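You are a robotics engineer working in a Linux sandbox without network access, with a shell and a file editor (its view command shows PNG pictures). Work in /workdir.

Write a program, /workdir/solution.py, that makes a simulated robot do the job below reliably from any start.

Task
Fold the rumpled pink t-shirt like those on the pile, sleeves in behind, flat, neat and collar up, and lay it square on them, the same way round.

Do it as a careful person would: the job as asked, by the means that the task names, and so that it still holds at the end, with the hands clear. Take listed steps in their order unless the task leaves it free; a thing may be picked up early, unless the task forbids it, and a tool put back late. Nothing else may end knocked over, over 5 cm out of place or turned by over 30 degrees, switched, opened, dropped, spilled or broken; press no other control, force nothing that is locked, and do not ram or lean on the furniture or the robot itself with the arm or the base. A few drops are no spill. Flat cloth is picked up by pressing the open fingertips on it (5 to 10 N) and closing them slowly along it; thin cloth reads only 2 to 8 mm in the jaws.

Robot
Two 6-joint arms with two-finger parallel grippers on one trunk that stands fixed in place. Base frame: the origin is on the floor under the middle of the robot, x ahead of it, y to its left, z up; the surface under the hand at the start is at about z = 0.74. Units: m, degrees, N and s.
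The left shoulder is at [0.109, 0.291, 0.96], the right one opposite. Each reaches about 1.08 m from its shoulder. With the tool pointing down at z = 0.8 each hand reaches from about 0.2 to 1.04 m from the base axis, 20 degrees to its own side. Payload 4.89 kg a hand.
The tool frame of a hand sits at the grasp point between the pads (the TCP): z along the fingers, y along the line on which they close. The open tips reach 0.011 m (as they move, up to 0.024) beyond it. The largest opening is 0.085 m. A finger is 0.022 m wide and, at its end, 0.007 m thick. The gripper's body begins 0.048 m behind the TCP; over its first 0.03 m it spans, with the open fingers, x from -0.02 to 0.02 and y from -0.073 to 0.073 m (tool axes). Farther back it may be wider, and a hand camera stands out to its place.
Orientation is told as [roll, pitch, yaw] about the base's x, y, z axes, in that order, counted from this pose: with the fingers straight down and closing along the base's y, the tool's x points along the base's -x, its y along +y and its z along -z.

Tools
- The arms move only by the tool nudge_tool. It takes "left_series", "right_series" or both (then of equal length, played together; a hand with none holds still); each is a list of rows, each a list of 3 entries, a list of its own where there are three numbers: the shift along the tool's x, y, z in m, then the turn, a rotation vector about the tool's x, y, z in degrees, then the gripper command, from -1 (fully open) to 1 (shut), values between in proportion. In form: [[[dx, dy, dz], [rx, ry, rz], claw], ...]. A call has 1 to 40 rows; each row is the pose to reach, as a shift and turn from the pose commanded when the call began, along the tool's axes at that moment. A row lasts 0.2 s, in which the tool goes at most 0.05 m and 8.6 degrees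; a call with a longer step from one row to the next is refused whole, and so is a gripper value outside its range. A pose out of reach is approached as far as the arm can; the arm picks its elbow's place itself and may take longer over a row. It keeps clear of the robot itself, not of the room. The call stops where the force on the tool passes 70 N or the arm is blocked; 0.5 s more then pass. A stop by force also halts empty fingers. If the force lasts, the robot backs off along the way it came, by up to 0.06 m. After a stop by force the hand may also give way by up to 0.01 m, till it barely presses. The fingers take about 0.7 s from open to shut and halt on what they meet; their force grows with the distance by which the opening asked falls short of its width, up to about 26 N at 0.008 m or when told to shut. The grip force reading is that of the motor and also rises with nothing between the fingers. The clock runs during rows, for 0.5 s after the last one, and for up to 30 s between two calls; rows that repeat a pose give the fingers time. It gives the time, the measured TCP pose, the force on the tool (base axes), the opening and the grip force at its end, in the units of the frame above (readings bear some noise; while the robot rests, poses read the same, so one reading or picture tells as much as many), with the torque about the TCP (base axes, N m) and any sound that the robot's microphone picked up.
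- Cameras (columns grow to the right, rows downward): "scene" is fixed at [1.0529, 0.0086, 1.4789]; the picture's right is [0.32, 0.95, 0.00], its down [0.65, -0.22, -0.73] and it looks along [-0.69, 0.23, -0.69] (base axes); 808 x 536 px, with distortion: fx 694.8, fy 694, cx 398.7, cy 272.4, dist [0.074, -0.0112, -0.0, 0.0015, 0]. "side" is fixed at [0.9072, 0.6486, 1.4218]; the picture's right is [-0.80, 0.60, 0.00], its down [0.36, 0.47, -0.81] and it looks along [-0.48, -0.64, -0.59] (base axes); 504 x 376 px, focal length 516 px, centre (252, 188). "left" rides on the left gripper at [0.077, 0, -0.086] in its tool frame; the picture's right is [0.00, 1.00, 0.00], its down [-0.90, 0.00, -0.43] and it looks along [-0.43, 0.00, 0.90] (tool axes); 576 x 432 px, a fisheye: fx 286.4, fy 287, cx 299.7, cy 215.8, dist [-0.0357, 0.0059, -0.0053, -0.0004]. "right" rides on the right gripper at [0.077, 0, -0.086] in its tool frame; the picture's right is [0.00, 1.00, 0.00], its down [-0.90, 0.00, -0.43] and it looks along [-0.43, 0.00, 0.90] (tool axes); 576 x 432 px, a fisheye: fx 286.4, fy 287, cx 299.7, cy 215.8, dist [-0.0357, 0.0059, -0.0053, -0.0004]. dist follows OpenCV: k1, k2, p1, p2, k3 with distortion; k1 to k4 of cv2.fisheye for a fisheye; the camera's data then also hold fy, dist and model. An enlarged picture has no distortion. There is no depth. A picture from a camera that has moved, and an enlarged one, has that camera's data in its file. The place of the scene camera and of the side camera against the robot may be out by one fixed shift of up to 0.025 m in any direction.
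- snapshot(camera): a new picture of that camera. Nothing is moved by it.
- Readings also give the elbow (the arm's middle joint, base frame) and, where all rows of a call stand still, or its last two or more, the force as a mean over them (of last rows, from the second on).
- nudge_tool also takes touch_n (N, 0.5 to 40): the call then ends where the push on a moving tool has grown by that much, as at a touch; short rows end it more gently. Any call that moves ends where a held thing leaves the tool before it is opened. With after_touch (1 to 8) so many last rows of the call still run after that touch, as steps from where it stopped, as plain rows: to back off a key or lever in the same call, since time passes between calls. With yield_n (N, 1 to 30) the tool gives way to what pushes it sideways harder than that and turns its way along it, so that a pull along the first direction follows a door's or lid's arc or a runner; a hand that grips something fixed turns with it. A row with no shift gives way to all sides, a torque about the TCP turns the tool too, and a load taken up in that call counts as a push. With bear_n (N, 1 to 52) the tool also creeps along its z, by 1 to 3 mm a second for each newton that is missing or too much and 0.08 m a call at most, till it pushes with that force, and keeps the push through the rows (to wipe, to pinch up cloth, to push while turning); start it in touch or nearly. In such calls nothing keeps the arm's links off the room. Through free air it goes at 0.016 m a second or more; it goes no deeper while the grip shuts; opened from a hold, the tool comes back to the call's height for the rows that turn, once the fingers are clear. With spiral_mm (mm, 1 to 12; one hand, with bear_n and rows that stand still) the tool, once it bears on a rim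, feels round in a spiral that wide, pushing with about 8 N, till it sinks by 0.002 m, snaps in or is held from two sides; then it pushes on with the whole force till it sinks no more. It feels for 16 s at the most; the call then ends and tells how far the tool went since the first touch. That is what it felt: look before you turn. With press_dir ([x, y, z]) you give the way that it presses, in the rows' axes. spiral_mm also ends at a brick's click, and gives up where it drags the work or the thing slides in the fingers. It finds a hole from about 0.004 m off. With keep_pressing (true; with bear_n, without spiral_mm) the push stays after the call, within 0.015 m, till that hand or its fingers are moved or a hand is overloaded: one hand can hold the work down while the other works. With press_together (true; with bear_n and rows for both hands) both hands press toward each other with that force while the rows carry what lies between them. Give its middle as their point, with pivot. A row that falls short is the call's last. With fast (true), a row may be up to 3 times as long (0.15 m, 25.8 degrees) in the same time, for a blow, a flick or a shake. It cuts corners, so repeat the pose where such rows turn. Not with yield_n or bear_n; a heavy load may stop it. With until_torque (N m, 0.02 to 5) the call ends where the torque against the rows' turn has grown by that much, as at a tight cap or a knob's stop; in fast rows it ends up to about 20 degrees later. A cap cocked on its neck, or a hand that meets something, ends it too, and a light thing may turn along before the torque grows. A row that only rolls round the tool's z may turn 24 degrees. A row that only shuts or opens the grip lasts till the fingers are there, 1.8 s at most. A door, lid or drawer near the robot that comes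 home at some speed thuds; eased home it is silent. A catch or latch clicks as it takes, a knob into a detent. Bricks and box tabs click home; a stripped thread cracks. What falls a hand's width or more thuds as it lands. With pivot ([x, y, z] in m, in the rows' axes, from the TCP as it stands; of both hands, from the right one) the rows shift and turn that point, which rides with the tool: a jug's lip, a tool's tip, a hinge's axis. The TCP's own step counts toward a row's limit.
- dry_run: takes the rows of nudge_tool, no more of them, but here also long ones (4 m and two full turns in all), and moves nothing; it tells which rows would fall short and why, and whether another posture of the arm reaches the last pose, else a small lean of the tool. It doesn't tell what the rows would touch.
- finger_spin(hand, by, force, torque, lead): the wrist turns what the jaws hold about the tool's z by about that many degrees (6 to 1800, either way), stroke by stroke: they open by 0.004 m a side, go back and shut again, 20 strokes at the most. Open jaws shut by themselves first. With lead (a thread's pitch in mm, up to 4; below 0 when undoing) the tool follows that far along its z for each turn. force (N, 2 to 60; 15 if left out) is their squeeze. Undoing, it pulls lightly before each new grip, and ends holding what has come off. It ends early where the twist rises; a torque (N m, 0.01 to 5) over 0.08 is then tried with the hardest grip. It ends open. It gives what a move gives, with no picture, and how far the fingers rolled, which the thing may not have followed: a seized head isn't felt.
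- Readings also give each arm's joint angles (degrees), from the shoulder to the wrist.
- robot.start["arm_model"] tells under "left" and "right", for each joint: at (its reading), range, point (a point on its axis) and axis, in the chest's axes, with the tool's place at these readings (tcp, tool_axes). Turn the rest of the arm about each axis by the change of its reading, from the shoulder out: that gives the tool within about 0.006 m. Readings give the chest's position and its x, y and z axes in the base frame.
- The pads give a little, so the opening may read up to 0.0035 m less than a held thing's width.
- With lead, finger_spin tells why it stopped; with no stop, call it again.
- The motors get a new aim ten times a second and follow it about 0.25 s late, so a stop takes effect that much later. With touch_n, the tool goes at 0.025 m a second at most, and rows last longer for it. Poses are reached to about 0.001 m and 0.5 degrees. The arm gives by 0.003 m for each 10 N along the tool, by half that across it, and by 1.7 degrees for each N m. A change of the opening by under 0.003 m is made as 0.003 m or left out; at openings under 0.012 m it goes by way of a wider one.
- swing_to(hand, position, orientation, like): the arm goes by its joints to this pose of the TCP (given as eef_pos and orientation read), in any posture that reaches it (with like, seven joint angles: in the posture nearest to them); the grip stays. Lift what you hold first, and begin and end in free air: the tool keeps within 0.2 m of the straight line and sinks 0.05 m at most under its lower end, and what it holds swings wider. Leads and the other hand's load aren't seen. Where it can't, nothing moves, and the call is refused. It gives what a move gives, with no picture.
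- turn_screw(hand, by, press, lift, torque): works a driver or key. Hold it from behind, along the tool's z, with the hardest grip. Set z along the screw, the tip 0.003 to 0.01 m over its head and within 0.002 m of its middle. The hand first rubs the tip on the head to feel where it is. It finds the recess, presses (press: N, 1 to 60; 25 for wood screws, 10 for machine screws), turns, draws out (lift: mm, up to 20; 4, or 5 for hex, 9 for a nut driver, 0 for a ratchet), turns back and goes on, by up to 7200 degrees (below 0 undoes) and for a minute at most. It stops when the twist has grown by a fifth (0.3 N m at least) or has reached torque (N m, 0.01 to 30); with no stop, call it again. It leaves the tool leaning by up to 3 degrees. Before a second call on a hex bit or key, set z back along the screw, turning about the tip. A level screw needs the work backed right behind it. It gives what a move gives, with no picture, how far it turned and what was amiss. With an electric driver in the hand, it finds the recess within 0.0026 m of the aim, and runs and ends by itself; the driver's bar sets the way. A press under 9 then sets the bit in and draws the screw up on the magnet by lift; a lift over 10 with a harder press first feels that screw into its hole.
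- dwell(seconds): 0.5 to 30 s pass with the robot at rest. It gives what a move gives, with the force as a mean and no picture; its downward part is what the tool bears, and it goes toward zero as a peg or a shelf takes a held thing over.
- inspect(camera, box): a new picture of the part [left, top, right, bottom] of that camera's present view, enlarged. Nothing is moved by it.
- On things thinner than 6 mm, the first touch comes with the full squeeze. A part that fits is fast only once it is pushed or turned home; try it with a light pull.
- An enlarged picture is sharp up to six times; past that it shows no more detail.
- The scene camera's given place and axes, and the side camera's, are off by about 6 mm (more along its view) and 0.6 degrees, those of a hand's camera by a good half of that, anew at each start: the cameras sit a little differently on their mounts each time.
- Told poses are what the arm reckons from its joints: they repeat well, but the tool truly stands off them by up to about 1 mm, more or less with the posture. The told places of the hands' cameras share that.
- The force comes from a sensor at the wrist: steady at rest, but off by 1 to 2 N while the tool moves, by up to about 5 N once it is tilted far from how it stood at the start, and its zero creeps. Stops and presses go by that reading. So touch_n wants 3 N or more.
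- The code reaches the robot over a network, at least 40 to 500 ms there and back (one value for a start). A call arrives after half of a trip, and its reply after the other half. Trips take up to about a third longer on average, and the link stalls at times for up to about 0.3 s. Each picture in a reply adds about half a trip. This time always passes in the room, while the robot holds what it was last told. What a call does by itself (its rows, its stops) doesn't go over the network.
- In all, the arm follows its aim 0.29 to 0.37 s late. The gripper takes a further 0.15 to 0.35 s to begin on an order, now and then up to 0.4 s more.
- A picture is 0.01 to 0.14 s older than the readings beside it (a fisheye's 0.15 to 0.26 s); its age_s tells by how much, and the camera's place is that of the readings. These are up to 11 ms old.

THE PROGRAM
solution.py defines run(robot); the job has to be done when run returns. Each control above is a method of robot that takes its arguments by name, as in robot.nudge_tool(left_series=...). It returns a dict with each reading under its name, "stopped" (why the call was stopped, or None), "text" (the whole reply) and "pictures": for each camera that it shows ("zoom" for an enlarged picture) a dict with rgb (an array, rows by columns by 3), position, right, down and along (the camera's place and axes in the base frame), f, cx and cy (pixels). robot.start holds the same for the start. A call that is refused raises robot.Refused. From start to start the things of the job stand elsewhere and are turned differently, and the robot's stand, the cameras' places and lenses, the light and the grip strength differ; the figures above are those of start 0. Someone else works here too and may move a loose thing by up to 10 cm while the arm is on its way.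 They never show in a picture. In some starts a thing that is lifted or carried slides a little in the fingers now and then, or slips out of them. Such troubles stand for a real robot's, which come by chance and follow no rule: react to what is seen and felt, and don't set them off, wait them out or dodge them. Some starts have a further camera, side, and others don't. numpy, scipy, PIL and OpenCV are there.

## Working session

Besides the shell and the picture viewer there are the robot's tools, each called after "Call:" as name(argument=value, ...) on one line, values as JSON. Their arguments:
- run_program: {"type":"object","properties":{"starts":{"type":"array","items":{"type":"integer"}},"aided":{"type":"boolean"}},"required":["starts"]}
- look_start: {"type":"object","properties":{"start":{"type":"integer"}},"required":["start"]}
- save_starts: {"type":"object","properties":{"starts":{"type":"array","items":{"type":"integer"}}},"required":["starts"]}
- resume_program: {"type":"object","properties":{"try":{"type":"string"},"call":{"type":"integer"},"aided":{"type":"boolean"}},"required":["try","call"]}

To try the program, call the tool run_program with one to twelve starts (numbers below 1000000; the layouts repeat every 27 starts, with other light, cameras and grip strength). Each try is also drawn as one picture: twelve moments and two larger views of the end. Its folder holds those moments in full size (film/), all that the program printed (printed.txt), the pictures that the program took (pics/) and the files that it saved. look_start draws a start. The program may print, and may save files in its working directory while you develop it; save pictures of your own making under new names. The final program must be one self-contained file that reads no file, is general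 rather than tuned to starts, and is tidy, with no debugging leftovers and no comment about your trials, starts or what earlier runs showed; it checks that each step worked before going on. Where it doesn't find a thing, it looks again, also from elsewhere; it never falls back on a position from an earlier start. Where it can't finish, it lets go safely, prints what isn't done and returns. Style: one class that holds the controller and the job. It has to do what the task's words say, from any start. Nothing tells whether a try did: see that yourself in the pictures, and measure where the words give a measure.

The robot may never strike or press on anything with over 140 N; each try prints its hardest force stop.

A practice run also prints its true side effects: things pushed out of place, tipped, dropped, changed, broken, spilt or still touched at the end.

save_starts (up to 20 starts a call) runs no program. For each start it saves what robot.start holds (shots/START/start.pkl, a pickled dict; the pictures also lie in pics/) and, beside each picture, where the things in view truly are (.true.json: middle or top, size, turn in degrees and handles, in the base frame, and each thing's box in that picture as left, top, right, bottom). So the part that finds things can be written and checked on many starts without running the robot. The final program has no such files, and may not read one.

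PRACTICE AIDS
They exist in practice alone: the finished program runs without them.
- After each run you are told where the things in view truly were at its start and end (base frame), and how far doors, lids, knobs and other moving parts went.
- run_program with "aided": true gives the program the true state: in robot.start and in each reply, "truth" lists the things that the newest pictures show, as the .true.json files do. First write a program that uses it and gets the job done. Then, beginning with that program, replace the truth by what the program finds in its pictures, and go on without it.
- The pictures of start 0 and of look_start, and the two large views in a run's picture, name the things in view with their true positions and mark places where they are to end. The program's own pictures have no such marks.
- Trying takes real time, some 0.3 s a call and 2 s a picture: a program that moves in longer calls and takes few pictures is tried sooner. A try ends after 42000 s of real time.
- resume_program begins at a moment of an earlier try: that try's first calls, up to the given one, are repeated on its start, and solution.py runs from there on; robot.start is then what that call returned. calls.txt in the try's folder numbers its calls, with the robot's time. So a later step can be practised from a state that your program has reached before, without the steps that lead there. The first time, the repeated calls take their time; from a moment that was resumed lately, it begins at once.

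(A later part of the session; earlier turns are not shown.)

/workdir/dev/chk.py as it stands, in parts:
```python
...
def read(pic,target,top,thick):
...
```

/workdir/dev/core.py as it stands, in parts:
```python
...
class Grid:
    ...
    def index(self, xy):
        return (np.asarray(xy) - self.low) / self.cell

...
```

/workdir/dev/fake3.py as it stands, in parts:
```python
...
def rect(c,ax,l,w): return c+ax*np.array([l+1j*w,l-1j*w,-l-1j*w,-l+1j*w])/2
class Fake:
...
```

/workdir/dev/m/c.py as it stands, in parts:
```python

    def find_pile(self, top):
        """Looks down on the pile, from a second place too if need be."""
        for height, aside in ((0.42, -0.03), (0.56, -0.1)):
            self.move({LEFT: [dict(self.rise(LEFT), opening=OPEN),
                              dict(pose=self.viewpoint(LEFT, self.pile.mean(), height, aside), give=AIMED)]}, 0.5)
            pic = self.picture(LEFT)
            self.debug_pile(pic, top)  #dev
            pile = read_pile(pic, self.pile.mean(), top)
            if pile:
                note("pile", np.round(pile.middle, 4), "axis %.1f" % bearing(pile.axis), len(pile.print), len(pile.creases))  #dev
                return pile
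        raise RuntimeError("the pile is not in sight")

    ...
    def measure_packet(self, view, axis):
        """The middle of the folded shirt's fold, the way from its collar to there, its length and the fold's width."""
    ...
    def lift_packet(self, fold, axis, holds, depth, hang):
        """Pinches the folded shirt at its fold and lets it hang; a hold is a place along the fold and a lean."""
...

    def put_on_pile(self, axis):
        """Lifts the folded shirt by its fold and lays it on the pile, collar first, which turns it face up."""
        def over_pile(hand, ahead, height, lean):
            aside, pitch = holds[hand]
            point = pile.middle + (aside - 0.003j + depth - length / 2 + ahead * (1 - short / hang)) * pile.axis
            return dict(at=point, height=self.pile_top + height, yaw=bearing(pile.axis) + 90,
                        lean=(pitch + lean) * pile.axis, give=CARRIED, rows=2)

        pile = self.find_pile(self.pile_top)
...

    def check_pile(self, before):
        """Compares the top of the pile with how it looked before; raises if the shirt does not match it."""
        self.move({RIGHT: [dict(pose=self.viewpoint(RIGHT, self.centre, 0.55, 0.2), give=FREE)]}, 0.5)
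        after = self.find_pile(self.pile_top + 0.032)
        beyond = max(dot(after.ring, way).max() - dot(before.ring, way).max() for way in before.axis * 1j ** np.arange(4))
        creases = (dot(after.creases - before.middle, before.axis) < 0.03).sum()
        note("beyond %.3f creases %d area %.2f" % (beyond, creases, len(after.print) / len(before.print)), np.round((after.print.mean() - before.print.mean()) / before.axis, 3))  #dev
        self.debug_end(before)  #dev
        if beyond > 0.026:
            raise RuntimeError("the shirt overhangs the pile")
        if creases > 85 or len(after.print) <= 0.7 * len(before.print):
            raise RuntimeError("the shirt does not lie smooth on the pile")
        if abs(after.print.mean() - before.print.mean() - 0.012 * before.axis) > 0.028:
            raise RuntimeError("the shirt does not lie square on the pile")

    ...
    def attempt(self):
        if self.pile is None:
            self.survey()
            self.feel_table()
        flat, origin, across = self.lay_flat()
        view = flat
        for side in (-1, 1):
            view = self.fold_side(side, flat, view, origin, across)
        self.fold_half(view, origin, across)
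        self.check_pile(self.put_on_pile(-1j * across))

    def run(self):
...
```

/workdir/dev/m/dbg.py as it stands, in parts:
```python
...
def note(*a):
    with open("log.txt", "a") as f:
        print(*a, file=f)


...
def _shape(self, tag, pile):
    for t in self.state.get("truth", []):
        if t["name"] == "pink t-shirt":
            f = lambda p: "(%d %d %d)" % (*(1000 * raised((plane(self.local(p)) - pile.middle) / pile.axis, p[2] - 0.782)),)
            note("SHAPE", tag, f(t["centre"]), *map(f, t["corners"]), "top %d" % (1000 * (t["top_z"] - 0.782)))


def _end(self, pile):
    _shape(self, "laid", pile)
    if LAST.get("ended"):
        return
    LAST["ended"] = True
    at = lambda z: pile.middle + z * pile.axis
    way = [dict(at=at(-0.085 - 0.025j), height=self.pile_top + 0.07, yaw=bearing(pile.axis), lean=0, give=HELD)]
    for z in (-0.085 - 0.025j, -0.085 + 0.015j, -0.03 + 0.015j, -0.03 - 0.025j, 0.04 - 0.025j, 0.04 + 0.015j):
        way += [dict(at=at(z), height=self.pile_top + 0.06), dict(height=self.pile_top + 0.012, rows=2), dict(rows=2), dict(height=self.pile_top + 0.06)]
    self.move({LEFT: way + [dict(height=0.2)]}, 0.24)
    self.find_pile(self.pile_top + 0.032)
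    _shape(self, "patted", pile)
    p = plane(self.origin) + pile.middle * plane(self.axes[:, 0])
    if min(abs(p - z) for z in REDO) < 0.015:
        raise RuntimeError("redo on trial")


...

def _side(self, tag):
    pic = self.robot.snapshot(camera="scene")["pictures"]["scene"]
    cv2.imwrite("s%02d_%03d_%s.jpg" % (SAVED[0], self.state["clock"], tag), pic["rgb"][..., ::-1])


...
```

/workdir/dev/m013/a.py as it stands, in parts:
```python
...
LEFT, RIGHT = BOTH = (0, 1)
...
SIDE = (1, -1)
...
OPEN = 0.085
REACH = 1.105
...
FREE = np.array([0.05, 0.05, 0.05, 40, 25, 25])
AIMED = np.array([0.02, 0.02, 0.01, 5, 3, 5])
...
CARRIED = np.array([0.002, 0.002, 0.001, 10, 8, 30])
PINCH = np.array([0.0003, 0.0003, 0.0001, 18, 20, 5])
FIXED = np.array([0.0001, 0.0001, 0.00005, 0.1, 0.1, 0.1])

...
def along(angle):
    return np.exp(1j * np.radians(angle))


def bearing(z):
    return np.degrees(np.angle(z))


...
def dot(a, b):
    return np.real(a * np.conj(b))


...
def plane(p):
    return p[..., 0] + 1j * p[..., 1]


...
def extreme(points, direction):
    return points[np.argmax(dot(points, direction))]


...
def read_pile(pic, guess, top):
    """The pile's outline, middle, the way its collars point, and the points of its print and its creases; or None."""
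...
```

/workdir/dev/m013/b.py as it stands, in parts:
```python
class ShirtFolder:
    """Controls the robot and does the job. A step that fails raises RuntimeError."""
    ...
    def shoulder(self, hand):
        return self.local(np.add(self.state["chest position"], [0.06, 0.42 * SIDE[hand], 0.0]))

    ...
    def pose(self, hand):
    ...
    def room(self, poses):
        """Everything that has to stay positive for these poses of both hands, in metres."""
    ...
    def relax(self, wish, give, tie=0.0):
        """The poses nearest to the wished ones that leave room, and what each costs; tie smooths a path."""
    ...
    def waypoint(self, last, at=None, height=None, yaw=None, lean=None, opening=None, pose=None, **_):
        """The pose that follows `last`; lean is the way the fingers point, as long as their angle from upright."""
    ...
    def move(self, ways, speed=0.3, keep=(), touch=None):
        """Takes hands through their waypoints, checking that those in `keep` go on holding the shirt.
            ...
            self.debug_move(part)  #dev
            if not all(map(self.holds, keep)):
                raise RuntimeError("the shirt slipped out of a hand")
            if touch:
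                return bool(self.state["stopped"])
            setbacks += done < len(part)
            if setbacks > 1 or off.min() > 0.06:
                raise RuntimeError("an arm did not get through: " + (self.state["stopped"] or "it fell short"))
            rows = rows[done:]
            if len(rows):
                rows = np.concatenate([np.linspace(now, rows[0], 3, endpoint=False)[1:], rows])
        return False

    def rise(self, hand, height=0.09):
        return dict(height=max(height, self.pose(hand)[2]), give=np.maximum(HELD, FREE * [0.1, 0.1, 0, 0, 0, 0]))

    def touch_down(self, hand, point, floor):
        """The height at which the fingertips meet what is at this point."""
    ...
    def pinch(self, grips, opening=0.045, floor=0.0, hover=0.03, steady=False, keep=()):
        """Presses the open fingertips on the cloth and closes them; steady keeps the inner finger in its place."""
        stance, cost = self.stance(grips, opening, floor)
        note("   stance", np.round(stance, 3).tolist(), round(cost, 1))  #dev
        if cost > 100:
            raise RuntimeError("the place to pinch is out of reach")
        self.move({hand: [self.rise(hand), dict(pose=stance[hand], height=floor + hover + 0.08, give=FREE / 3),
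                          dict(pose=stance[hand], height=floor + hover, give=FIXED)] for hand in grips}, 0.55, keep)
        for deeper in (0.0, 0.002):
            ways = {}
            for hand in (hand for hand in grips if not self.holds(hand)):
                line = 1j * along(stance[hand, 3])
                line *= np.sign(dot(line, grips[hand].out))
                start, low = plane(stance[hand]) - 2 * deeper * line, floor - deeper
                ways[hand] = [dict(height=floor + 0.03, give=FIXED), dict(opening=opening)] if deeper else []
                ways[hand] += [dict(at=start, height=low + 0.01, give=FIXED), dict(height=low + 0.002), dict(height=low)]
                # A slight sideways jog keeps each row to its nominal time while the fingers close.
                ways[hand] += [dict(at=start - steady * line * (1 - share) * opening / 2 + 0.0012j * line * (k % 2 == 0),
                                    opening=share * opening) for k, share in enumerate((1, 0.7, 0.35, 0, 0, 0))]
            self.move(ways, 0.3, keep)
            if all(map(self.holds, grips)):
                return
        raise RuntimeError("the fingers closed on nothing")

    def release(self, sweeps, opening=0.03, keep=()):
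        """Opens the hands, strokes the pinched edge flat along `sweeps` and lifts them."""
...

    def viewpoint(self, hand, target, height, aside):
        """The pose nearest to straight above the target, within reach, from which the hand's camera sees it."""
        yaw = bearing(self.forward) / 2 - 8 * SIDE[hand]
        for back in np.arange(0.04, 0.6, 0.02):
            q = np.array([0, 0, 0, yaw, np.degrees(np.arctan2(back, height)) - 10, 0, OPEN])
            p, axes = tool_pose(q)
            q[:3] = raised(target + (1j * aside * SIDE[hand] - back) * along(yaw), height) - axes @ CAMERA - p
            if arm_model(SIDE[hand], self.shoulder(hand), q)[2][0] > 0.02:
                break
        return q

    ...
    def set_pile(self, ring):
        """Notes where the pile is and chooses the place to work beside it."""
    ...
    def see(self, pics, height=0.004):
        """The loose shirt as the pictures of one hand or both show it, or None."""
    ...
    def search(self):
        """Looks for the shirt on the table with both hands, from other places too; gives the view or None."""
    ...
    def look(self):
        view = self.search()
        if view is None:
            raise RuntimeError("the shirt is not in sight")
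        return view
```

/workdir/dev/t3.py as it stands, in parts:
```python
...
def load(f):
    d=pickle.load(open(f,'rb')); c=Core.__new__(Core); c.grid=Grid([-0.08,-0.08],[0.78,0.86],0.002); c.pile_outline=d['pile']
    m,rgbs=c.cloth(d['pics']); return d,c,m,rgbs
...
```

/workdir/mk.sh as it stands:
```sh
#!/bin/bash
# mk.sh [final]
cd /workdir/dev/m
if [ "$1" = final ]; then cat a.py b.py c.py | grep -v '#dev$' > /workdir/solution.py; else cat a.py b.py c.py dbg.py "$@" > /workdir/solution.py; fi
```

```bash
cd /workdir; export OMP_NUM_THREADS=1 OPENBLAS_NUM_THREADS=1; python3 - <<'E'
import re
def sub(f,a,b):
    s=open(f).read(); assert s.count(a)==1,(f,a,s.count(a)); open(f,'w').write(s.replace(a,b))
A,B,C,D=['dev/m/%s.py'%x for x in ('a','b','c','dbg')]
sub(A,"FIXED = np.array(","CLOSING = np.array([0.0001, 0.0001, 0.00005, 0.1, 5, 0.1])\nFIXED = np.array(")
sub(B,"            rows = rows[done:]\n","            rows = rows[done if through else min(done + 1, len(rows) - 1):]\n")
sub(B,"ways[hand] += [dict(at=start, height=low + 0.01, give=FIXED), dict(height=low + 0.002), dict(height=low)]",
      "ways[hand] += [dict(at=start, height=low + up, give=CLOSING) for up in (0.01, 0.002, 0)]")
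E
./mk.sh; cat > dev/t6.py <<'E'
import sys,os; sys.path.insert(0,'/workdir/dev'); os.chdir('/tmp')
from fake3 import *
from types import SimpleNamespace as N
for o,ys in ((.44-.184j,(.318,.212)),(.44-.184j,(.31,.22)),(.44-.184j,(.33,.2)),(.592-.276j,(.31,.21)),(.192-.324j,(.39,.29))):
    f=Fake(0); S=m.ShirtFolder(f); S.origin=np.array([o.real,o.imag,.74]); S.set_pile(rect(.16+.7j,1,.229,.189))
    S.move({h:[dict(pose=S.viewpoint(h,S.centre,.55,.2),give=m.AIMED)] for h in (0,1)},.6)
    def dp(w,e): print('  pitch',np.round(e[:,:,4].T).astype(int).tolist(),'room %.3f'%S.room(e).min())
    S.debug_plan=dp
    g={h:N(at=S.near+.426+1j*ys[h],out=m.along(45*m.SIDE[h]),lean=-5*m.along(45*m.SIDE[h])) for h in (0,1)}
    print(o,ys)
    try: S.pinch(g,.046,floor=.0005,steady=True)
    except RuntimeError as e: print(e)
E
python3 dev/t6.py
```

```text
(0.44-0.184j) (0.318, 0.212)
  pitch [[-6, -4, -2, 0, 2, 2], [-3, 0, 3, 6, 9, 7]] room 0.010
  pitch [[2, 3, 3, 4, 5, 7, 9, 9, 9], [8, 8, 8, 9, 11, 13, 16, 16, 16]] room 0.004
(0.44-0.184j) (0.31, 0.22)
  pitch [[-6, -2, 1, 4, 8, 8], [-4, 0, 4, 7, 11, 10]] room 0.009
  pitch [[8, 9, 9, 10, 11, 13, 15, 16, 16], [10, 11, 11, 12, 13, 15, 18, 18, 18]] room 0.004
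(0.44-0.184j) (0.33, 0.2)
  pitch [[-6, -4, -3, -1, 0, 0], [-3, -1, 2, 5, 7, 6]] room 0.010
  pitch [[0, 0, 0, 0, 0, 0, 1, 1, 1], [6, 6, 6, 6, 6, 6, 6, 7, 7]] room 0.008
(0.592-0.276j) (0.31, 0.21)
  pitch [[4, 11, 18, 24, 31, 37, 37], [4, 10, 16, 22, 28, 34, 33]] room 0.010
  pitch [[37, 37, 38, 37, 37, 37, 37, 37, 37], [34, 34, 34, 34, 34, 34, 34, 34, 34]] room 0.009
(0.192-0.324j) (0.39, 0.29)
  pitch [[-6, -3, 0, 3, 6, 6], [-6, -3, 0, 3, 6, 6]] room 0.010
  pitch [[6, 6, 7, 8, 9, 11, 14, 14, 14], [6, 6, 7, 8, 9, 11, 13, 14, 14]] room 0.004
```

```bash
cd /workdir; export OMP_NUM_THREADS=1 OPENBLAS_NUM_THREADS=1; cat dev/chk.py; cat > dev/chk2.py <<'E'
import sys,glob,pickle,numpy as np; sys.path.insert(0,'/workdir/dev'); from stages import m
for r in sys.argv[1:]:
    fs=[f for f in sorted(glob.glob(r+'/k*pile.pkl')) if 'put_on' not in f][:3]
    if len(fs)<3: continue
    d=[pickle.load(open(f,'rb')) for f in fs]
    before=m.read_pile(d[0]['pics'][0],d[0]['pile'].mean(),.042)
    after=m.read_pile(d[2]['pics'][0],before.middle,.0395+.028)
    ways=before.axis*1j**np.arange(4)
    print(r[-7:],'beyond',[round(1000*(m.dot(after.ring,w).max()-m.dot(before.ring,w).max())) for w in ways],'creases',(m.dot(after.creases-before.middle,before.axis)<.03).sum(),'area %.2f'%(len(after.print)/len(before.print)),np.round((after.print.mean()-before.print.mean())/before.axis,3))
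E
python3 dev/chk2.py runs/013_*
```

```text
import sys,glob,pickle,numpy as np,cv2; sys.path.insert(0,'/workdir/dev'); from mont import mont; from stages import m
from scipy import ndimage
def read(pic,target,top,thick):
    g=m.make_grid(target-.28-.28j,target+.28+.28j,.002)
    _,pink,_=m.colours(pic,g.at,top-thick/2)
    parts=m.blobs(m.opened(m.solid(pink,2),4),6000); mask=min(parts,key=lambda p:abs(g.at[p].mean()-target))
    ring=m.hull(g.at[mask])
    _,pink,white=m.colours(pic,g.at,top); inner=m.shrunk(mask,8)
    marks=g.at[m.opened(white&m.fill(g,ring),2)]
    im=m.top_view(pic,g.at,top); green=cv2.GaussianBlur(im[...,1].astype('f4'),(0,0),1)
    plain=inner&~m.grown(m.opened(~pink,1),4)
    base=np.median(green[plain]); gg=np.where(m.grown(m.opened(~pink,1),3),base,green)
    dark=1-gg/cv2.morphologyEx(gg.astype('f4'),cv2.MORPH_CLOSE,np.ones((9,9)))
    return ring,marks,g,im,dark*plain,plain
ims=[]
for r in sys.argv[1:]:
    fs=sorted(glob.glob(r+'/k*_pile.pkl')); fs=[f for f in fs if 'put_on' not in f]
    if len(fs)<2: continue
    a,b=[pickle.load(open(f,'rb')) for f in (fs[0],fs[-1])]; t=b['pile'].mean()
    r0,k0,*_=read(a['pics'][0],t,.04,.022); r1,k1,g,im,dark,plain=read(b['pics'][0],t,.072,.032)
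    (u,v),(p,q),ang=cv2.minAreaRect(np.c_[r0.real,r0.imag].astype('f4')); c=complex(u,v); ax=m.along(m.wrap(ang+90*(q>p),180))
    z0,z1=(r0-c)/ax,(r1-c)/ax; e=[1000*(m.dot(z1,d).max()-m.dot(z0,d).max()) for d in (1,-1,1j,-1j)]
    sh=(k1.mean()-k0.mean())/ax; zone=plain&(((g.at-c)/ax).real<.03)
    print(r[5:].ljust(12),'out far %3d near %3d left %3d right %3d'%tuple(e),'print %3d %3d area %.2f'%(1000*sh.real,1000*sh.imag,len(k1)/len(k0)),'dark',[(dark[zone]>x).sum() for x in (.12,.2,.3)])
    im=im.copy(); im[(dark>.2)&zone]=(0,0,255); im=im[70:210,75:205][::-1,::-1,::-1].copy(); cv2.putText(im,r[6:].replace('start',''),(2,10),0,.35,(0,255,255)); ims.append(im)
mont([ims[i:i+8] for i in range(0,len(ims),8)],'/workdir/pics/a.png',260)
_start1 beyond [19, -4, -1, -5] creases 31 area 0.95 (0.024+0.004j)
start11 beyond [-3, -9, 6, 7] creases 0 area 1.03 (0.003-0.002j)
start15 beyond [14, 3, -1, 6] creases 64 area 0.87 (0.037+0.005j)
start16 beyond [16, 12, -2, -2] creases 40 area 0.79 (0.037+0.003j)
start18 beyond [17, 2, -3, -2] creases 0 area 0.97 (0.026+0.011j)
start21 beyond [-2, 5, 0, 5] creases 0 area 0.90 (0.004-0.005j)
start23 beyond [6, 9, 3, 6] creases 0 area 0.94 (0.01-0.004j)
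start25 beyond [10, 3, -3, 5] creases 0 area 0.91 (0.019-0.005j)
start28 beyond [16, 0, -1, -2] creases 46 area 1.04 (0.027+0.001j)
_start4 beyond [12, 6, -5, 3] creases 8 area 0.82 (0.027-0.011j)
_start8 beyond [2, 12, 1, 0] creases 0 area 0.85 (0.008-0.003j)
```

```bash
cd /workdir; export OMP_NUM_THREADS=1 OPENBLAS_NUM_THREADS=1; cat > dev/reg.py <<'E'
import sys,glob,pickle,re,types,numpy as np; sys.path.insert(0,'/workdir/dev'); from stages import m
def cloth(d,pics,h=.004):
    s=m.ShirtFolder(types.SimpleNamespace(start={})); s.pile=d['pile']; s.span=d['pile'].imag.min(); s.debug_view=lambda *a:0
    return s.see(pics,h),s
for r in sys.argv[1:]:
    fs=sorted(glob.glob(r+'/k*.pkl')); k=[i for i,f in enumerate(fs) if 'put_on' in f]
    if not k or k[0]+1>=len(fs): continue
    k=k[0]; L=lambda i:pickle.load(open(fs[i],'rb'))
    d=L(k); loc=lambda p:m.plane((np.array(p)-d['origin'])@d['axes'])
    sh=lambda d:[t for t in d['truth'] if t['name']=='pink t-shirt'][0]
    flat=L(k-6); e=[]
    for h in (0,1):
        v,_=cloth(flat,{h:flat['pics'][h]}); c=(m.extreme(v.ring,1+1j)+m.extreme(v.ring,1-1j))/2
        hem=v.ring[abs(v.ring.imag-c.imag)<.14]; hem=hem[hem.real>c.real-.03]
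        e.append(complex(np.median(hem.real),c.imag)-m.plane(flat['keys'][:2]).mean())
    v,s=cloth(d,dict(enumerate(d['pics']))); fold,axis,ln,w=s.measure_packet(v,1)
    cs=loc(sh(d)['corners']); far=cs[np.argsort(cs.real)[2:]].mean()
    p=L(k-1); pile=m.read_pile(p['pics'][0],p['pile'].mean(),.042)
    tp=sorted([t for t in p['truth'] if t['name'].startswith('folded')],key=lambda t:t['centre'][2]); pc=loc(tp[-1]['centre']); ax=m.along(tp[-1]['yaw']+90)/m.plane(d['axes'][:,0])
    end=sh(L(k+1)); f=lambda z:'(%3d %3d)'%(1000*z.real,1000*z.imag)
    cs=(loc(end['corners'])-pc)/ax
    log=open(r+'/log.txt').read()
    print(r[5:].ljust(12),'eL',f(e[0]),'eR',f(e[1]),'skew',f(s.skew),'pile',f((pile.middle-pc)/ax),'low',f((loc(tp[0]['centre'])-pc)/ax),'fold',f(fold-far),'len %d'%(1000*ln),'-> centre',f((loc(end['centre'])-pc)/ax),'neck',f((loc(end['neck'])-pc)/ax),'near %d'%(1000*np.sort(cs.real)[:2].mean()),re.search('hands.*',log)[0][6:])
E
cd /tmp; python3 /workdir/dev/reg.py /workdir/runs/013_* /workdir/runs/012_* 2>&1 | cut -c10-
```

```text
013_start1 eL (  7 -13) eR ( 11  -3) skew ( -2  -7) pile ( -5  -5) low (  1  -2) fold (  4  -4) len 219 -> centre (  4   0) neck (120   2) near -91 1 lean 45 short 0.000
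013_start11 eL ( -6  -6) eR (  3   5) skew ( -3  -6) pile (-10   1) low (  1  -2) fold (  2   0) len 224 -> centre (-16  -6) neck ( 92   3) near -107 2 lean 30 short 0.000
013_start15 eL ( 10  -2) eR (  6  -2) skew (  2  -1) pile (  3   0) low (  0 -13) fold ( 15   2) len 217 -> centre ( 14  -4) neck (125  -2) near -73 2 lean 45 short 0.029
013_start16 eL (  0   1) eR ( -1   0) skew (  4  -2) pile (  1   0) low (  2  -5) fold (  2   0) len 213 -> centre (  1   4) neck (128  10) near -93 2 lean 45 short 0.000
013_start18 eL (  8  -1) eR (  4   0) skew (  0  -3) pile ( -3   6) low (  1  -5) fold (  9  -7) len 218 -> centre ( -4   5) neck (118  22) near -99 2 lean 30 short 0.000
013_start21 eL (  8 -15) eR (  6 -11) skew ( -1  -3) pile ( -4  -1) low (  1  -5) fold (  7  -5) len 220 -> centre ( -6   0) neck ( 98   8) near -100 2 lean 45 short 0.024
013_start23 eL (  0  -8) eR (  6   0) skew ( -3  -7) pile ( -6  -2) low (  0 -10) fold (  6  -3) len 219 -> centre ( -7   0) neck (108  10) near -96 2 lean 45 short 0.015
013_start25 eL (  6  -6) eR ( 10  -3) skew (  0  -3) pile ( -4   0) low ( -1 -11) fold (  9  -2) len 219 -> centre ( -4  -1) neck (111   0) near -92 2 lean 30 short 0.000
013_start28 eL ( -1   3) eR ( -2  -2) skew (  2   0) pile ( -3   1) low (  1  -2) fold (  5   0) len 217 -> centre (  7   0) neck (109   9) near -85 1 lean 45 short 0.000
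013_start4 eL (  6 -12) eR (  3  -1) skew (  2  -3) pile ( -2   0) low ( -1 -10) fold (  7  -5) len 214 -> centre (  3   2) neck (118   0) near -91 2 lean 45 short 0.000
013_start8 eL (  0  -2) eR (  2  -2) skew ( -1  -1) pile ( -4   0) low ( -1  -6) fold (  2   0) len 221 -> centre ( -6   1) neck ( 97  22) near -102 2 lean 45 short 0.000
012_start0 eL (  3  -6) eR (  0  -8) skew (  1   0) pile ( -1   0) low ( -1  -7) fold (  6  -6) len 218 -> centre ( -2   8) neck (114  12) near -99 2 lean 45
012_start1 eL (  8 -11) eR ( 10  -1) skew ( -2  -6) pile ( -5  -4) low (  1  -2) fold (  6  -1) len 222 -> centre ( -6   0) neck ( 85  -3) near -99 1 lean 45
012_start11 eL ( -6 -14) eR (  3   1) skew ( -3  -5) pile ( -9   2) low (  1  -2) fold (  2   0) len 217 -> centre (-17   3) neck ( 79 -23) near -103 1 lean 30
012_start14 eL ( -2   3) eR ( -4  -1) skew (  1   0) pile ( -3  -2) low (  0 -10) fold (  9  -2) len 215 -> centre (  4   5) neck (116  15) near -89 2 lean 45
012_start2 eL (  5 -14) eR (  1 -12) skew (  1  -1) pile ( -4  -3) low ( -1 -12) fold (  4  -4) len 228 -> centre ( -8   3) neck (104  14) near -100 2 lean 45
012_start21 eL (  7 -13) eR (  5  -8) skew ( -1  -3) pile ( -3  -1) low (  1  -6) fold (  8  -6) len 222 -> centre ( -1   1) neck (102   1) near -98 1 lean 45
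012_start22 eL (  2 -19) eR (  4  -1) skew ( -1  -6) pile ( -8  -4) low ( -1 -10) fold (  3   4) len 213 -> centre (-23   6) neck ( 95  17) near -115 2 lean 15
012_start24 eL (  6 -11) eR (  8  -5) skew (  0  -4) pile ( -2  -4) low (  1  -3) fold (  8  -6) len 219 -> centre (  5   0) neck ( 98  -8) near -86 1 lean 45
012_start3 eL ( -6  -9) eR (  5  -2) skew ( -4  -4) pile ( -9  -6) low ( -1  -9) fold (  4  -2) len 214 -> centre (-24  -1) neck ( 92   0) near -109 2 lean 0
012_start4 eL (  2  -8) eR (  4   0) skew (  2  -4) pile ( -3   0) low ( -1 -10) fold (  6  -4) len 215 -> centre ( 15   6) neck (118  -1) near -71 1 lean 45
012_start5 eL (  5   2) eR (  5  -2) skew (  0   0) pile ( -2   1) low (  0  -9) fold (  6  -3) len 215 -> centre (-11   5) neck (111  13) near -102 2 lean 15
```

```bash
cd /workdir; export OMP_NUM_THREADS=1 OPENBLAS_NUM_THREADS=1; python3 - <<'E'
def sub(f,a,b):
    s=open(f).read(); assert s.count(a)==1,(f,a,s.count(a)); open(f,'w').write(s.replace(a,b))
A,B,C,D=['dev/m/%s.py'%x for x in ('a','b','c','dbg')]
sub(B,"def viewpoint(self, hand, target, height, aside):","def viewpoint(self, hand, target, height, aside, turn=0):")
sub(B,"yaw = bearing(self.forward) / 2 - 8 * SIDE[hand]","yaw = bearing(self.forward) / 2 - 8 * SIDE[hand] + turn")
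sub(C,"def find_pile(self, top):","def find_pile(self, top, turn=0):")
sub(C,"""            self.move({LEFT: [dict(self.rise(LEFT), opening=OPEN),
                              dict(pose=self.viewpoint(LEFT, self.pile.mean(), height, aside), give=AIMED)]}, 0.5)
""","""            above = self.viewpoint(LEFT, self.pile.mean(), height, aside, turn)
            self.move({LEFT: [dict(self.rise(LEFT), opening=OPEN), dict(pose=above, give=AIMED)]}, 0.5)
""")
s=open(C).read()
i,j=s.index("    def put_on_pile"),s.index("    def check_pile")
s=s[:i]+'''    def measure_pile(self):
        """The pile as the left camera shows it, and by how much that camera misplaces things.

        That error turns with the hand, so a second look with the hand turned tells it.
        """
        pile, yaw = self.find_pile(self.pile_top), self.pose(LEFT)[3]
        self.set_pile(pile.ring)
        turned = self.find_pile(self.pile_top, turn=135)
        error = (pile.middle - turned.middle) / (1 - along(self.pose(LEFT)[3] - yaw))
        self.pile_top = self.touch_down(LEFT, pile.middle, 0.05)
        note("pile top %.4f error" % self.pile_top, np.round(error, 4))  #dev
        return pile, error if abs(error) < 0.015 else 0j

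    def put_on_pile(self, axis):
        """Lifts the folded shirt by its fold and lays it on the pile, collar first, which turns it face up."""
        def over_pile(hand, ahead, height, lean):
            aside, pitch = holds[hand]
            point = middle + (aside + depth - length / 2 + ahead * (1 - short / hang)) * aim
            return dict(at=point, height=self.pile_top + height, yaw=bearing(aim) + 90, lean=(pitch + lean) * aim,
                        give=CARRIED, rows=2)

        pile, error = self.measure_pile()
        fold, axis, length, width = self.measure_packet(self.look(), axis)
        if abs(self.pile.mean() - pile.ring.mean()) > 0.01:
            return self.put_on_pile(axis)
        # The aim allows for the shirt settling a little ahead of its place and turned to the left.
        aim = pile.axis * along(-2.5)
        middle = pile.middle - error - (0.006 + 0.003j) * aim
        depth = 0.034
        hang, lane = length - depth, max(width / 2 - 0.024, 0.058)
        holds = {LEFT: (1j * lane, 5j), RIGHT: (-1j * lane, 30j)}
        # At a far pile the hands lean more and stop short; at a very far one the left hand works alone.
        strain = abs(middle + (length / 2 - 1j * lane) * aim - plane(self.shoulder(RIGHT))) - REACH
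        if strain > 0.035:
            holds, strain, middle = {LEFT: (0j, 0j)}, -0.01, middle - 0.009 * aim
        short = max(0, 1.3 * strain)
        self.lift_packet(fold + dot(self.skew - error, axis) * axis, axis, holds, depth, hang)
        # The fingers end pointing along the shirt, as far as there is room behind them.
        leans = np.array([45, 30, 15, 0])
        wish = np.array([[self.waypoint(self.pose(hand), **over_pile(hand, 0.004, 0.03, lean) if hand in holds else {})
                          for hand in BOTH] for lean in leans])
        lean = leans[np.argmin(self.relax(wish, np.tile(CARRIED, (len(leans), 2, 1)))[1] - leans / 15)]
        note("   hands", len(holds), "lean", lean, "short %.3f" % abs(short), "skew", np.round(self.skew, 4))  #dev
        # From upright fingers the shirt falls back a little.
        lead, first = 0.014 * np.sqrt(1 - lean / 45), np.interp(strain, [-0.035, 0.015], [lean / 2, 52])
        self.been_over_pile = True
        self.move({hand: [dict(over_pile(hand, hang + lead, hang + 0.035, first), rows=12),
                          dict(over_pile(hand, hang + lead, hang + 0.015, first), rows=3)] for hand in holds},
                  0.24, keep=holds)
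        self.move({hand: [over_pile(hand, ahead + lead, max(ahead, 0.03), tilt)
                          for ahead, tilt in np.linspace([hang - 0.004, first], [0.004, lean], 6)] for hand in holds},
                  0.24, keep=holds)
        self.release({hand: -0.042 * aim for hand in holds}, 0.034)
        return pile

    def pat_down(self, pile):
        """Presses the shirt on the pile flat with the open fingertips, from its fold toward its collar."""
        spots = pile.middle + pile.axis * np.array([-0.085 - 0.025j, -0.085 + 0.015j, -0.03 + 0.015j,
                                                    -0.03 - 0.025j, 0.04 - 0.025j, 0.04 + 0.015j])
        low, high = self.pile_top + 0.012, self.pile_top + 0.06
        self.move({RIGHT: [dict(pose=self.viewpoint(RIGHT, self.centre, 0.55, 0.2), give=FREE)]}, 0.5)
        self.move({LEFT: [dict(at=spots[0], height=high + 0.06, yaw=bearing(pile.axis), lean=0, opening=OPEN)]}, 0.3)
        pats = [[dict(at=spot, height=high), dict(height=low, rows=2), dict(rows=2), dict(height=high)]
                for spot in spots]
        self.move({LEFT: sum(pats, []) + [dict(height=high + 0.1)]}, 0.24)

'''+s[j:]
open(C,'w').write(s)
sub(C,"""        self.move({RIGHT: [dict(pose=self.viewpoint(RIGHT, self.centre, 0.55, 0.2), give=FREE)]}, 0.5)
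        after = self.find_pile(self.pile_top + 0.032)""","""        after = self.find_pile(self.pile_top + 0.028)""")
sub(C,"len(after.print) <= 0.7 * len","len(after.print) <= 0.65 * len")
sub(C,"- 0.012 * before.axis) > 0.028:","- 0.011 * before.axis) > 0.03:")
sub(C,"        self.check_pile(self.put_on_pile(-1j * across))\n","        pile = self.put_on_pile(-1j * across)\n        self.pat_down(pile)\n        self.check_pile(pile)\n")
s=open(D).read(); i,j=s.index("def _end("),s.index("def _side(")
open(D,'w').write(s[:i]+'def _end(self, pile):\n    _shape(self, "patted", pile)\n\n\nDEV_LIMIT = 480\n\n\n'+s[j:])
E
./mk.sh; cat dev/devs.py; (python3 dev/fake3.py 0 1 2 3 4 5 6 7 8 9 10 11 12 13 > /tmp/f1.txt &  python3 dev/fake3.py 14 15 16 17 18 19 20 21 22 23 24 25 26 > /tmp/f2.txt; wait); cat /tmp/f1.txt /tmp/f2.txt | tr '\n' ';'; grep -h -c FAILED /tmp/fake/*/log.txt | tr '\n' ' '
```

```text
import sys,re
for d in sys.argv[1:]:
    out=[]
    for l in open(d+'/log.txt'):
        m=re.search(r'dev\[(\d+), (\d+), (\d+), (\d+)\] room (\S+)#(\d+)',l)
        if m:
            a=list(map(int,m.groups()[:4])); r=float(m.group(5)); w=l.split()[0]
            if ('look' in w or 'search' in w or '_end' in w or 'survey' in w or 'touch' in w or 'feel' in w or 'find_pile' in w or 'check' in w) and r>-.002: continue
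            if max(a[:2])>(45 if 'string' in w or 'pinch' in w else 8) or max(a[2:])>40 or r<-.001: out.append('%s %s %s#%s'%(w[-16:],a,m.group(5),m.group(6)))
        if 'FAILED' in l or ('hands' in l and 'short 0.000' not in l): out.append(l.strip())
    print(d.split('/')[-1],'; '.join(out))
The shirt lies folded on the pile.;0 clock 215 cpu 19;The shirt lies folded on the pile.;1 clock 214 cpu 21;The shirt lies folded on the pile.;2 clock 216 cpu 24;The shirt lies folded on the pile.;3 clock 215 cpu 22;The shirt lies folded on the pile.;4 clock 218 cpu 23;The shirt lies folded on the pile.;5 clock 215 cpu 20;The shirt lies folded on the pile.;6 clock 215 cpu 21;The shirt lies folded on the pile.;7 clock 215 cpu 21;The shirt lies folded on the pile.;8 clock 217 cpu 21;The shirt lies folded on the pile.;9 clock 214 cpu 19;The shirt lies folded on the pile.;10 clock 218 cpu 23;The shirt lies folded on the pile.;11 clock 216 cpu 21;The shirt lies folded on the pile.;12 clock 215 cpu 19;The shirt lies folded on the pile.;13 clock 217 cpu 20;The shirt lies folded on the pile.;14 clock 218 cpu 21;The shirt lies folded on the pile.;15 clock 218 cpu 23;The shirt lies folded on the pile.;16 clock 216 cpu 20;The shirt lies folded on the pile.;17 clock 221 cpu 26;The shirt lies folded on the pile.;18 clock 219 cpu 21;The shirt lies folded on the pile.;19 clock 216 cpu 21;The shirt lies folded on the pile.;20 clock 216 cpu 22;The shirt lies folded on the pile.;21 clock 216 cpu 22;The shirt lies folded on the pile.;22 clock 215 cpu 21;The shirt lies folded on the pile.;23 clock 217 cpu 22;The shirt lies folded on the pile.;24 clock 216 cpu 19;The shirt lies folded on the pile.;25 clock 215 cpu 19;The shirt lies folded on the pile.;26 clock 216 cpu 20;0 0 0 0 0 0 0 0 0 0 0 0 0 0 0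 0 0 0 0 0 0 0 0 0 0 0 0 
```

```bash
cd /workdir; python3 dev/devs.py /tmp/fake/{0..26} | cut -c1-250; for n in 0 4 11 15 16 18 24; do echo "== $n"; grep -E "find_pile|pat_down|pile top" /tmp/fake/$n/log.txt | cut -c1-170; done
```

```text
0 
1 w/spread [0, 0, 8, 48] 0.008#12
2 _pile/touch_down [0, 0, 0, 0] -0.003#10
3 
4 w/string_out [2, 0, 41, 0] 0.008#0; w/spread [0, 0, 43, 20] 0.007#0; w/spread [0, 0, 48, 7] 0.008#0; _pile/touch_down [0, 0, 0, 0] -0.003#10
5 w/spread [12, 0, 52, 0] -0.001#9; _pile/touch_down [0, 1, 0, 0] -0.003#10
6 _pile/touch_down [0, 0, 0, 0] -0.003#10
7 _pile/touch_down [0, 0, 0, 0] -0.004#10
8 
9 _pile/touch_down [0, 1, 0, 0] -0.003#10
10 w/spread [0, 0, 41, 33] 0.007#12; _pile/touch_down [0, 0, 0, 0] -0.003#10
11 w/spread [11, 0, 32, 2] -0.005#9
12 
13 _pile/touch_down [0, 0, 0, 0] -0.003#10
14 w/spread [0, 0, 51, 45] 0.006#12; w/spread [0, 0, 23, 41] 0.007#12; w/spread [0, 0, 45, 45] 0.007#0; _pile/touch_down [0, 0, 0, 0] -0.003#10
15 w/spread [0, 0, 43, 37] 0.007#12; w/spread [0, 0, 22, 43] 0.008#12; w/spread [0, 0, 37, 41] 0.007#0; hands 2 lean 45 short 0.014 skew 0j
16 
17 w/spread [0, 0, 41, 18] 0.007#0; w/spread [0, 0, 47, 6] 0.008#0
18 w/spread [5, 0, 26, 2] -0.005#9; empt/put_on_pile [5, 0, 23, 1] -0.002#10
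19 _pile/touch_down [0, 0, 0, 0] -0.004#10
20 w/spread [0, 0, 3, 41] 0.008#12
21 w/spread [0, 0, 41, 33] 0.007#12; hands 2 lean 45 short 0.011 skew 0j
22 w/spread [12, 0, 49, 0] -0.001#9; _pile/touch_down [0, 0, 0, 0] -0.003#10
23 w/spread [0, 0, 7, 45] 0.008#12; _pile/touch_down [0, 0, 0, 0] -0.003#10; hands 2 lean 45 short 0.014 skew 0j
24 
25 _pile/touch_down [0, 0, 0, 0] -0.003#10
26 _pile/touch_down [0, 0, 0, 0] -0.003#10
== 0
measure_pile/find_pile t=170.2 r=17 n=6 | 0.184 0.672 0.316 -8 -5 0 F0 w85.0 | 0.035 0.202 0.094 71 12 -27 F0 w26.0 dev[0, 0, 0, 0] room 0.013#24  
measure_pile/find_pile t=172.6 r=17 n=8 | 0.164 0.747 0.316 127 -5 0 F0 w85.0 | 0.035 0.202 0.094 71 12 -27 F0 w26.0 dev[0, 0, 0, 0] room 0.051#10  
pile top 0.0401 error (-0+0.0001j)
attempt/pat_down       t=200.6 r=19 n=7 | 0.034 0.767 0.140 102 13 -32 F0 w34.0 | 0.250 0.063 0.447 8 -4 0 F0 w85.0 dev[1, 0, 1, 0] room 0.016#6  
attempt/pat_down       t=202.6 r=19 n=6 | 0.076 0.674 0.160 2 0 0 F0 w85.0 | 0.250 0.063 0.447 8 -4 0 F0 w85.0 dev[0, 0, 1, 0] room 0.013#6  
attempt/pat_down       t=211.4 r=19 n=40 | 0.200 0.718 0.052 10 -17 7 F0 w85.0 | 0.250 0.063 0.447 8 -4 0 F0 w85.0 dev[0, 0, 17, 0] room 0.006#10  
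attempt/pat_down       t=213.8 r=19 n=8 | 0.200 0.718 0.200 4 -4 1 F0 w85.0 | 0.250 0.063 0.447 8 -4 0 F0 w85.0  
check_pile/find_pile   t=215.2 r=19 n=3 | 0.182 0.672 0.316 -8 -5 0 F0 w85.0 | 0.250 0.063 0.447 8 -4 0 F0 w85.0 dev[0, 0, 0, 0] room 0.024#10  
== 4
measure_pile/find_pile t=172.2 r=110 n=5 | 0.205 0.670 0.316 -8 -5 0 F0 w85.0 | 0.037 0.286 0.094 71 12 -28 F0 w26.0 dev[0, 0, 0, 0] room 0.012#24  
measure_pile/find_pile t=174.6 r=110 n=8 | 0.185 0.741 0.316 127 -5 0 F0 w85.0 | 0.037 0.286 0.094 71 12 -28 F0 w26.0 dev[0, 0, 0, 0] room 0.054#10  
pile top 0.0291 error (0.0007+0.0003j)
attempt/pat_down       t=202.6 r=112 n=7 | 0.056 0.775 0.129 97 13 -40 F0 w34.0 | 0.266 0.147 0.444 8 -6 0 F0 w85.0 dev[0, 0, 0, 0] room 0.012#10  
attempt/pat_down       t=204.6 r=112 n=6 | 0.093 0.678 0.149 -2 0 0 F0 w85.0 | 0.266 0.147 0.444 8 -6 0 F0 w85.0 dev[0, 0, 2, 0] room 0.010#10  
attempt/pat_down       t=213.4 r=114 n=40 | 0.219 0.714 0.065 5 -11 13 F0 w85.0 | 0.266 0.147 0.444 8 -6 0 F0 w85.0 dev[0, 0, 20, 0] room 0.006#10  
attempt/pat_down       t=216.4 r=114 n=11 | 0.219 0.714 0.189 1 -3 4 F0 w85.0 | 0.266 0.147 0.444 8 -6 0 F0 w85.0  
check_pile/find_pile   t=217.8 r=114 n=3 | 0.203 0.666 0.316 -8 -5 0 F0 w85.0 | 0.266 0.147 0.444 8 -6 0 F0 w85.0 dev[0, 0, 0, 0] room 0.028#10  
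== 11
measure_pile/find_pile t=171.6 r=262 n=5 | 0.205 0.671 0.316 -8 -5 0 F0 w85.0 | 0.192 0.266 0.094 72 11 -24 F0 w26.0 dev[0, 2, 0, 1] room 0.014#18  
measure_pile/find_pile t=174.0 r=263 n=8 | 0.190 0.742 0.316 127 -5 0 F0 w85.0 | 0.192 0.266 0.094 72 11 -24 F0 w26.0 dev[0, 0, 0, 0] room 0.011#18  
pile top 0.0389 error (0.0002+0.0001j)
attempt/pat_down       t=202.4 r=264 n=7 | 0.043 0.736 0.139 105 9 6 F0 w34.0 | 0.422 0.126 0.444 8 -6 0 F0 w85.0 dev[1, 0, 1, 0] room 0.015#6  
attempt/pat_down       t=204.2 r=264 n=5 | 0.098 0.652 0.159 15 0 1 F0 w85.0 | 0.422 0.126 0.444 8 -6 0 F0 w85.0 dev[0, 0, 2, 0] room 0.012#6  
attempt/pat_down       t=213.0 r=265 n=40 | 0.208 0.724 0.132 16 -4 5 F0 w85.0 | 0.422 0.126 0.444 8 -6 0 F0 w85.0 dev[0, 0, 11, 0] room 0.008#10  
attempt/pat_down       t=214.6 r=265 n=4 | 0.208 0.724 0.199 16 -2 3 F0 w85.0 | 0.422 0.126 0.444 8 -6 0 F0 w85.0  
check_pile/find_pile   t=216.0 r=265 n=3 | 0.208 0.667 0.316 -8 -5 0 F0 w85.0 | 0.422 0.126 0.444 8 -6 0 F0 w85.0 dev[0, 0, 0, 0] room 0.037#10  
== 15
measure_pile/find_pile t=172.2 r=42 n=6 | 0.202 0.672 0.316 -8 -5 0 F0 w85.0 | 0.036 0.202 0.094 66 14 -26 F0 w26.0 dev[0, 0, 0, 0] room 0.012#24  
measure_pile/find_pile t=174.6 r=42 n=8 | 0.187 0.744 0.316 127 -5 0 F0 w85.0 | 0.036 0.202 0.094 66 14 -26 F0 w26.0 dev[0, 0, 0, 0] room 0.054#10  
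pile top 0.0385 error (0.0004+0.0006j)
attempt/pat_down       t=203.4 r=45 n=7 | 0.055 0.775 0.139 95 14 -37 F0 w34.0 | 0.184 0.054 0.458 8 4 0 F0 w85.0 dev[4, 0, 1, 0] room 0.013#10  
attempt/pat_down       t=205.4 r=45 n=6 | 0.087 0.682 0.159 -5 0 0 F0 w85.0 | 0.184 0.054 0.458 8 4 0 F0 w85.0 dev[0, 0, 1, 0] room 0.011#10  
attempt/pat_down       t=214.2 r=46 n=40 | 0.215 0.711 0.051 5 -18 8 F0 w85.0 | 0.184 0.054 0.458 8 4 0 F0 w85.0 dev[0, 0, 18, 0] room 0.006#10  
attempt/pat_down       t=216.6 r=46 n=8 | 0.215 0.711 0.199 -3 -4 2 F0 w85.0 | 0.184 0.054 0.458 8 4 0 F0 w85.0  
check_pile/find_pile   t=218.0 r=46 n=3 | 0.205 0.669 0.316 -8 -5 0 F0 w85.0 | 0.184 0.054 0.458 8 4 0 F0 w85.0 dev[0, 0, 0, 0] room 0.033#10  
== 16
measure_pile/find_pile t=171.6 r=65 n=6 | 0.180 0.621 0.320 14 -2 0 F0 w85.0 | 0.035 0.218 0.094 71 12 -28 F0 w26.0 dev[0, 0, 0, 0] room 0.013#24  
measure_pile/find_pile t=174.0 r=65 n=8 | 0.141 0.674 0.316 150 -5 0 F0 w85.0 | 0.035 0.218 0.094 71 12 -28 F0 w26.0 dev[0, 0, 0, 0] room 0.038#0  
pile top 0.0425 error (0.0005+0.0005j)
attempt/pat_down       t=201.2 r=66 n=7 | 0.025 0.695 0.142 92 5 -45 F0 w34.0 | 0.337 0.116 0.444 30 -6 0 F0 w85.0 dev[0, 0, 0, 0] room 0.036#10  
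attempt/pat_down       t=203.0 r=66 n=5 | 0.072 0.605 0.162 5 0 0 F0 w85.0 | 0.337 0.116 0.444 30 -6 0 F0 w85.0 dev[0, 0, 0, 0] room 0.014#10  
attempt/pat_down       t=211.8 r=66 n=40 | 0.193 0.656 0.078 5 0 1 F0 w85.0 | 0.337 0.116 0.444 30 -6 0 F0 w85.0 dev[0, 0, 2, 0] room 0.012#10  
attempt/pat_down       t=214.6 r=66 n=10 | 0.193 0.656 0.202 5 0 0 F0 w85.0 | 0.337 0.116 0.444 30 -6 0 F0 w85.0  
check_pile/find_pile   t=216.0 r=66 n=3 | 0.187 0.611 0.316 15 -5 0 F0 w85.0 | 0.337 0.116 0.444 30 -6 0 F0 w85.0 dev[0, 0, 0, 0] room 0.024#10  
== 18
measure_pile/find_pile t=171.4 r=110 n=5 | 0.205 0.651 0.316 -8 -5 0 F0 w85.0 | 0.171 0.278 0.094 72 12 -24 F0 w26.0 dev[0, 1, 0, 1] room 0.014#18  
measure_pile/find_pile t=173.8 r=110 n=8 | 0.169 0.737 0.316 127 -5 0 F0 w85.0 | 0.171 0.278 0.094 72 12 -24 F0 w26.0 dev[0, 0, 0, 0] room 0.012#18  
pile top 0.0301 error (0.0002+0j)
attempt/pat_down       t=204.8 r=112 n=7 | 0.051 0.747 0.131 91 3 5 F0 w34.0 | 0.402 0.139 0.444 8 -6 0 F0 w85.0 dev[4, 0, 1, 0] room 0.013#10  
attempt/pat_down       t=206.6 r=112 n=5 | 0.092 0.664 0.150 6 0 0 F0 w85.0 | 0.402 0.139 0.444 8 -6 0 F0 w85.0 dev[0, 0, 0, 0] room 0.017#6  
attempt/pat_down       t=215.4 r=114 n=40 | 0.212 0.717 0.090 10 -9 11 F0 w85.0 | 0.402 0.139 0.444 8 -6 0 F0 w85.0 dev[0, 0, 19, 0] room 0.006#10  
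attempt/pat_down       t=217.2 r=114 n=5 | 0.212 0.717 0.190 7 -3 4 F0 w85.0 | 0.402 0.139 0.444 8 -6 0 F0 w85.0  
check_pile/find_pile   t=218.6 r=114 n=3 | 0.187 0.662 0.316 -8 -5 0 F0 w85.0 | 0.402 0.139 0.444 8 -6 0 F0 w85.0 dev[0, 0, 0, 0] room 0.028#10  
== 24
measure_pile/find_pile t=171.0 r=244 n=6 | 0.189 0.662 0.316 -8 -5 0 F0 w85.0 | 0.035 0.202 0.094 71 12 -27 F0 w26.0 dev[0, 0, 0, 0] room 0.013#24  
measure_pile/find_pile t=173.4 r=244 n=8 | 0.181 0.740 0.316 127 -5 0 F0 w85.0 | 0.035 0.202 0.094 71 12 -27 F0 w26.0 dev[0, 0, 0, 0] room 0.057#18  
pile top 0.0385 error (0.0004+0.0009j)
attempt/pat_down       t=201.6 r=246 n=7 | 0.040 0.750 0.139 103 10 -30 F0 w34.0 | 0.266 0.066 0.444 8 -6 0 F0 w85.0 dev[1, 0, 1, 0] room 0.016#6  
attempt/pat_down       t=203.6 r=246 n=6 | 0.092 0.662 0.159 8 0 0 F0 w85.0 | 0.266 0.066 0.444 8 -6 0 F0 w85.0 dev[0, 0, 0, 0] room 0.016#6  
attempt/pat_down       t=212.4 r=247 n=40 | 0.210 0.719 0.051 15 -17 9 F0 w85.0 | 0.266 0.066 0.444 8 -6 0 F0 w85.0 dev[0, 0, 17, 0] room 0.007#10  
attempt/pat_down       t=214.6 r=247 n=7 | 0.210 0.719 0.199 10 -3 2 F0 w85.0 | 0.266 0.066 0.444 8 -6 0 F0 w85.0  
check_pile/find_pile   t=216.0 r=247 n=3 | 0.199 0.665 0.316 -8 -5 0 F0 w85.0 | 0.266 0.066 0.444 8 -6 0 F0 w85.0 dev[0, 0, 0, 0] room 0.029#10  
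```

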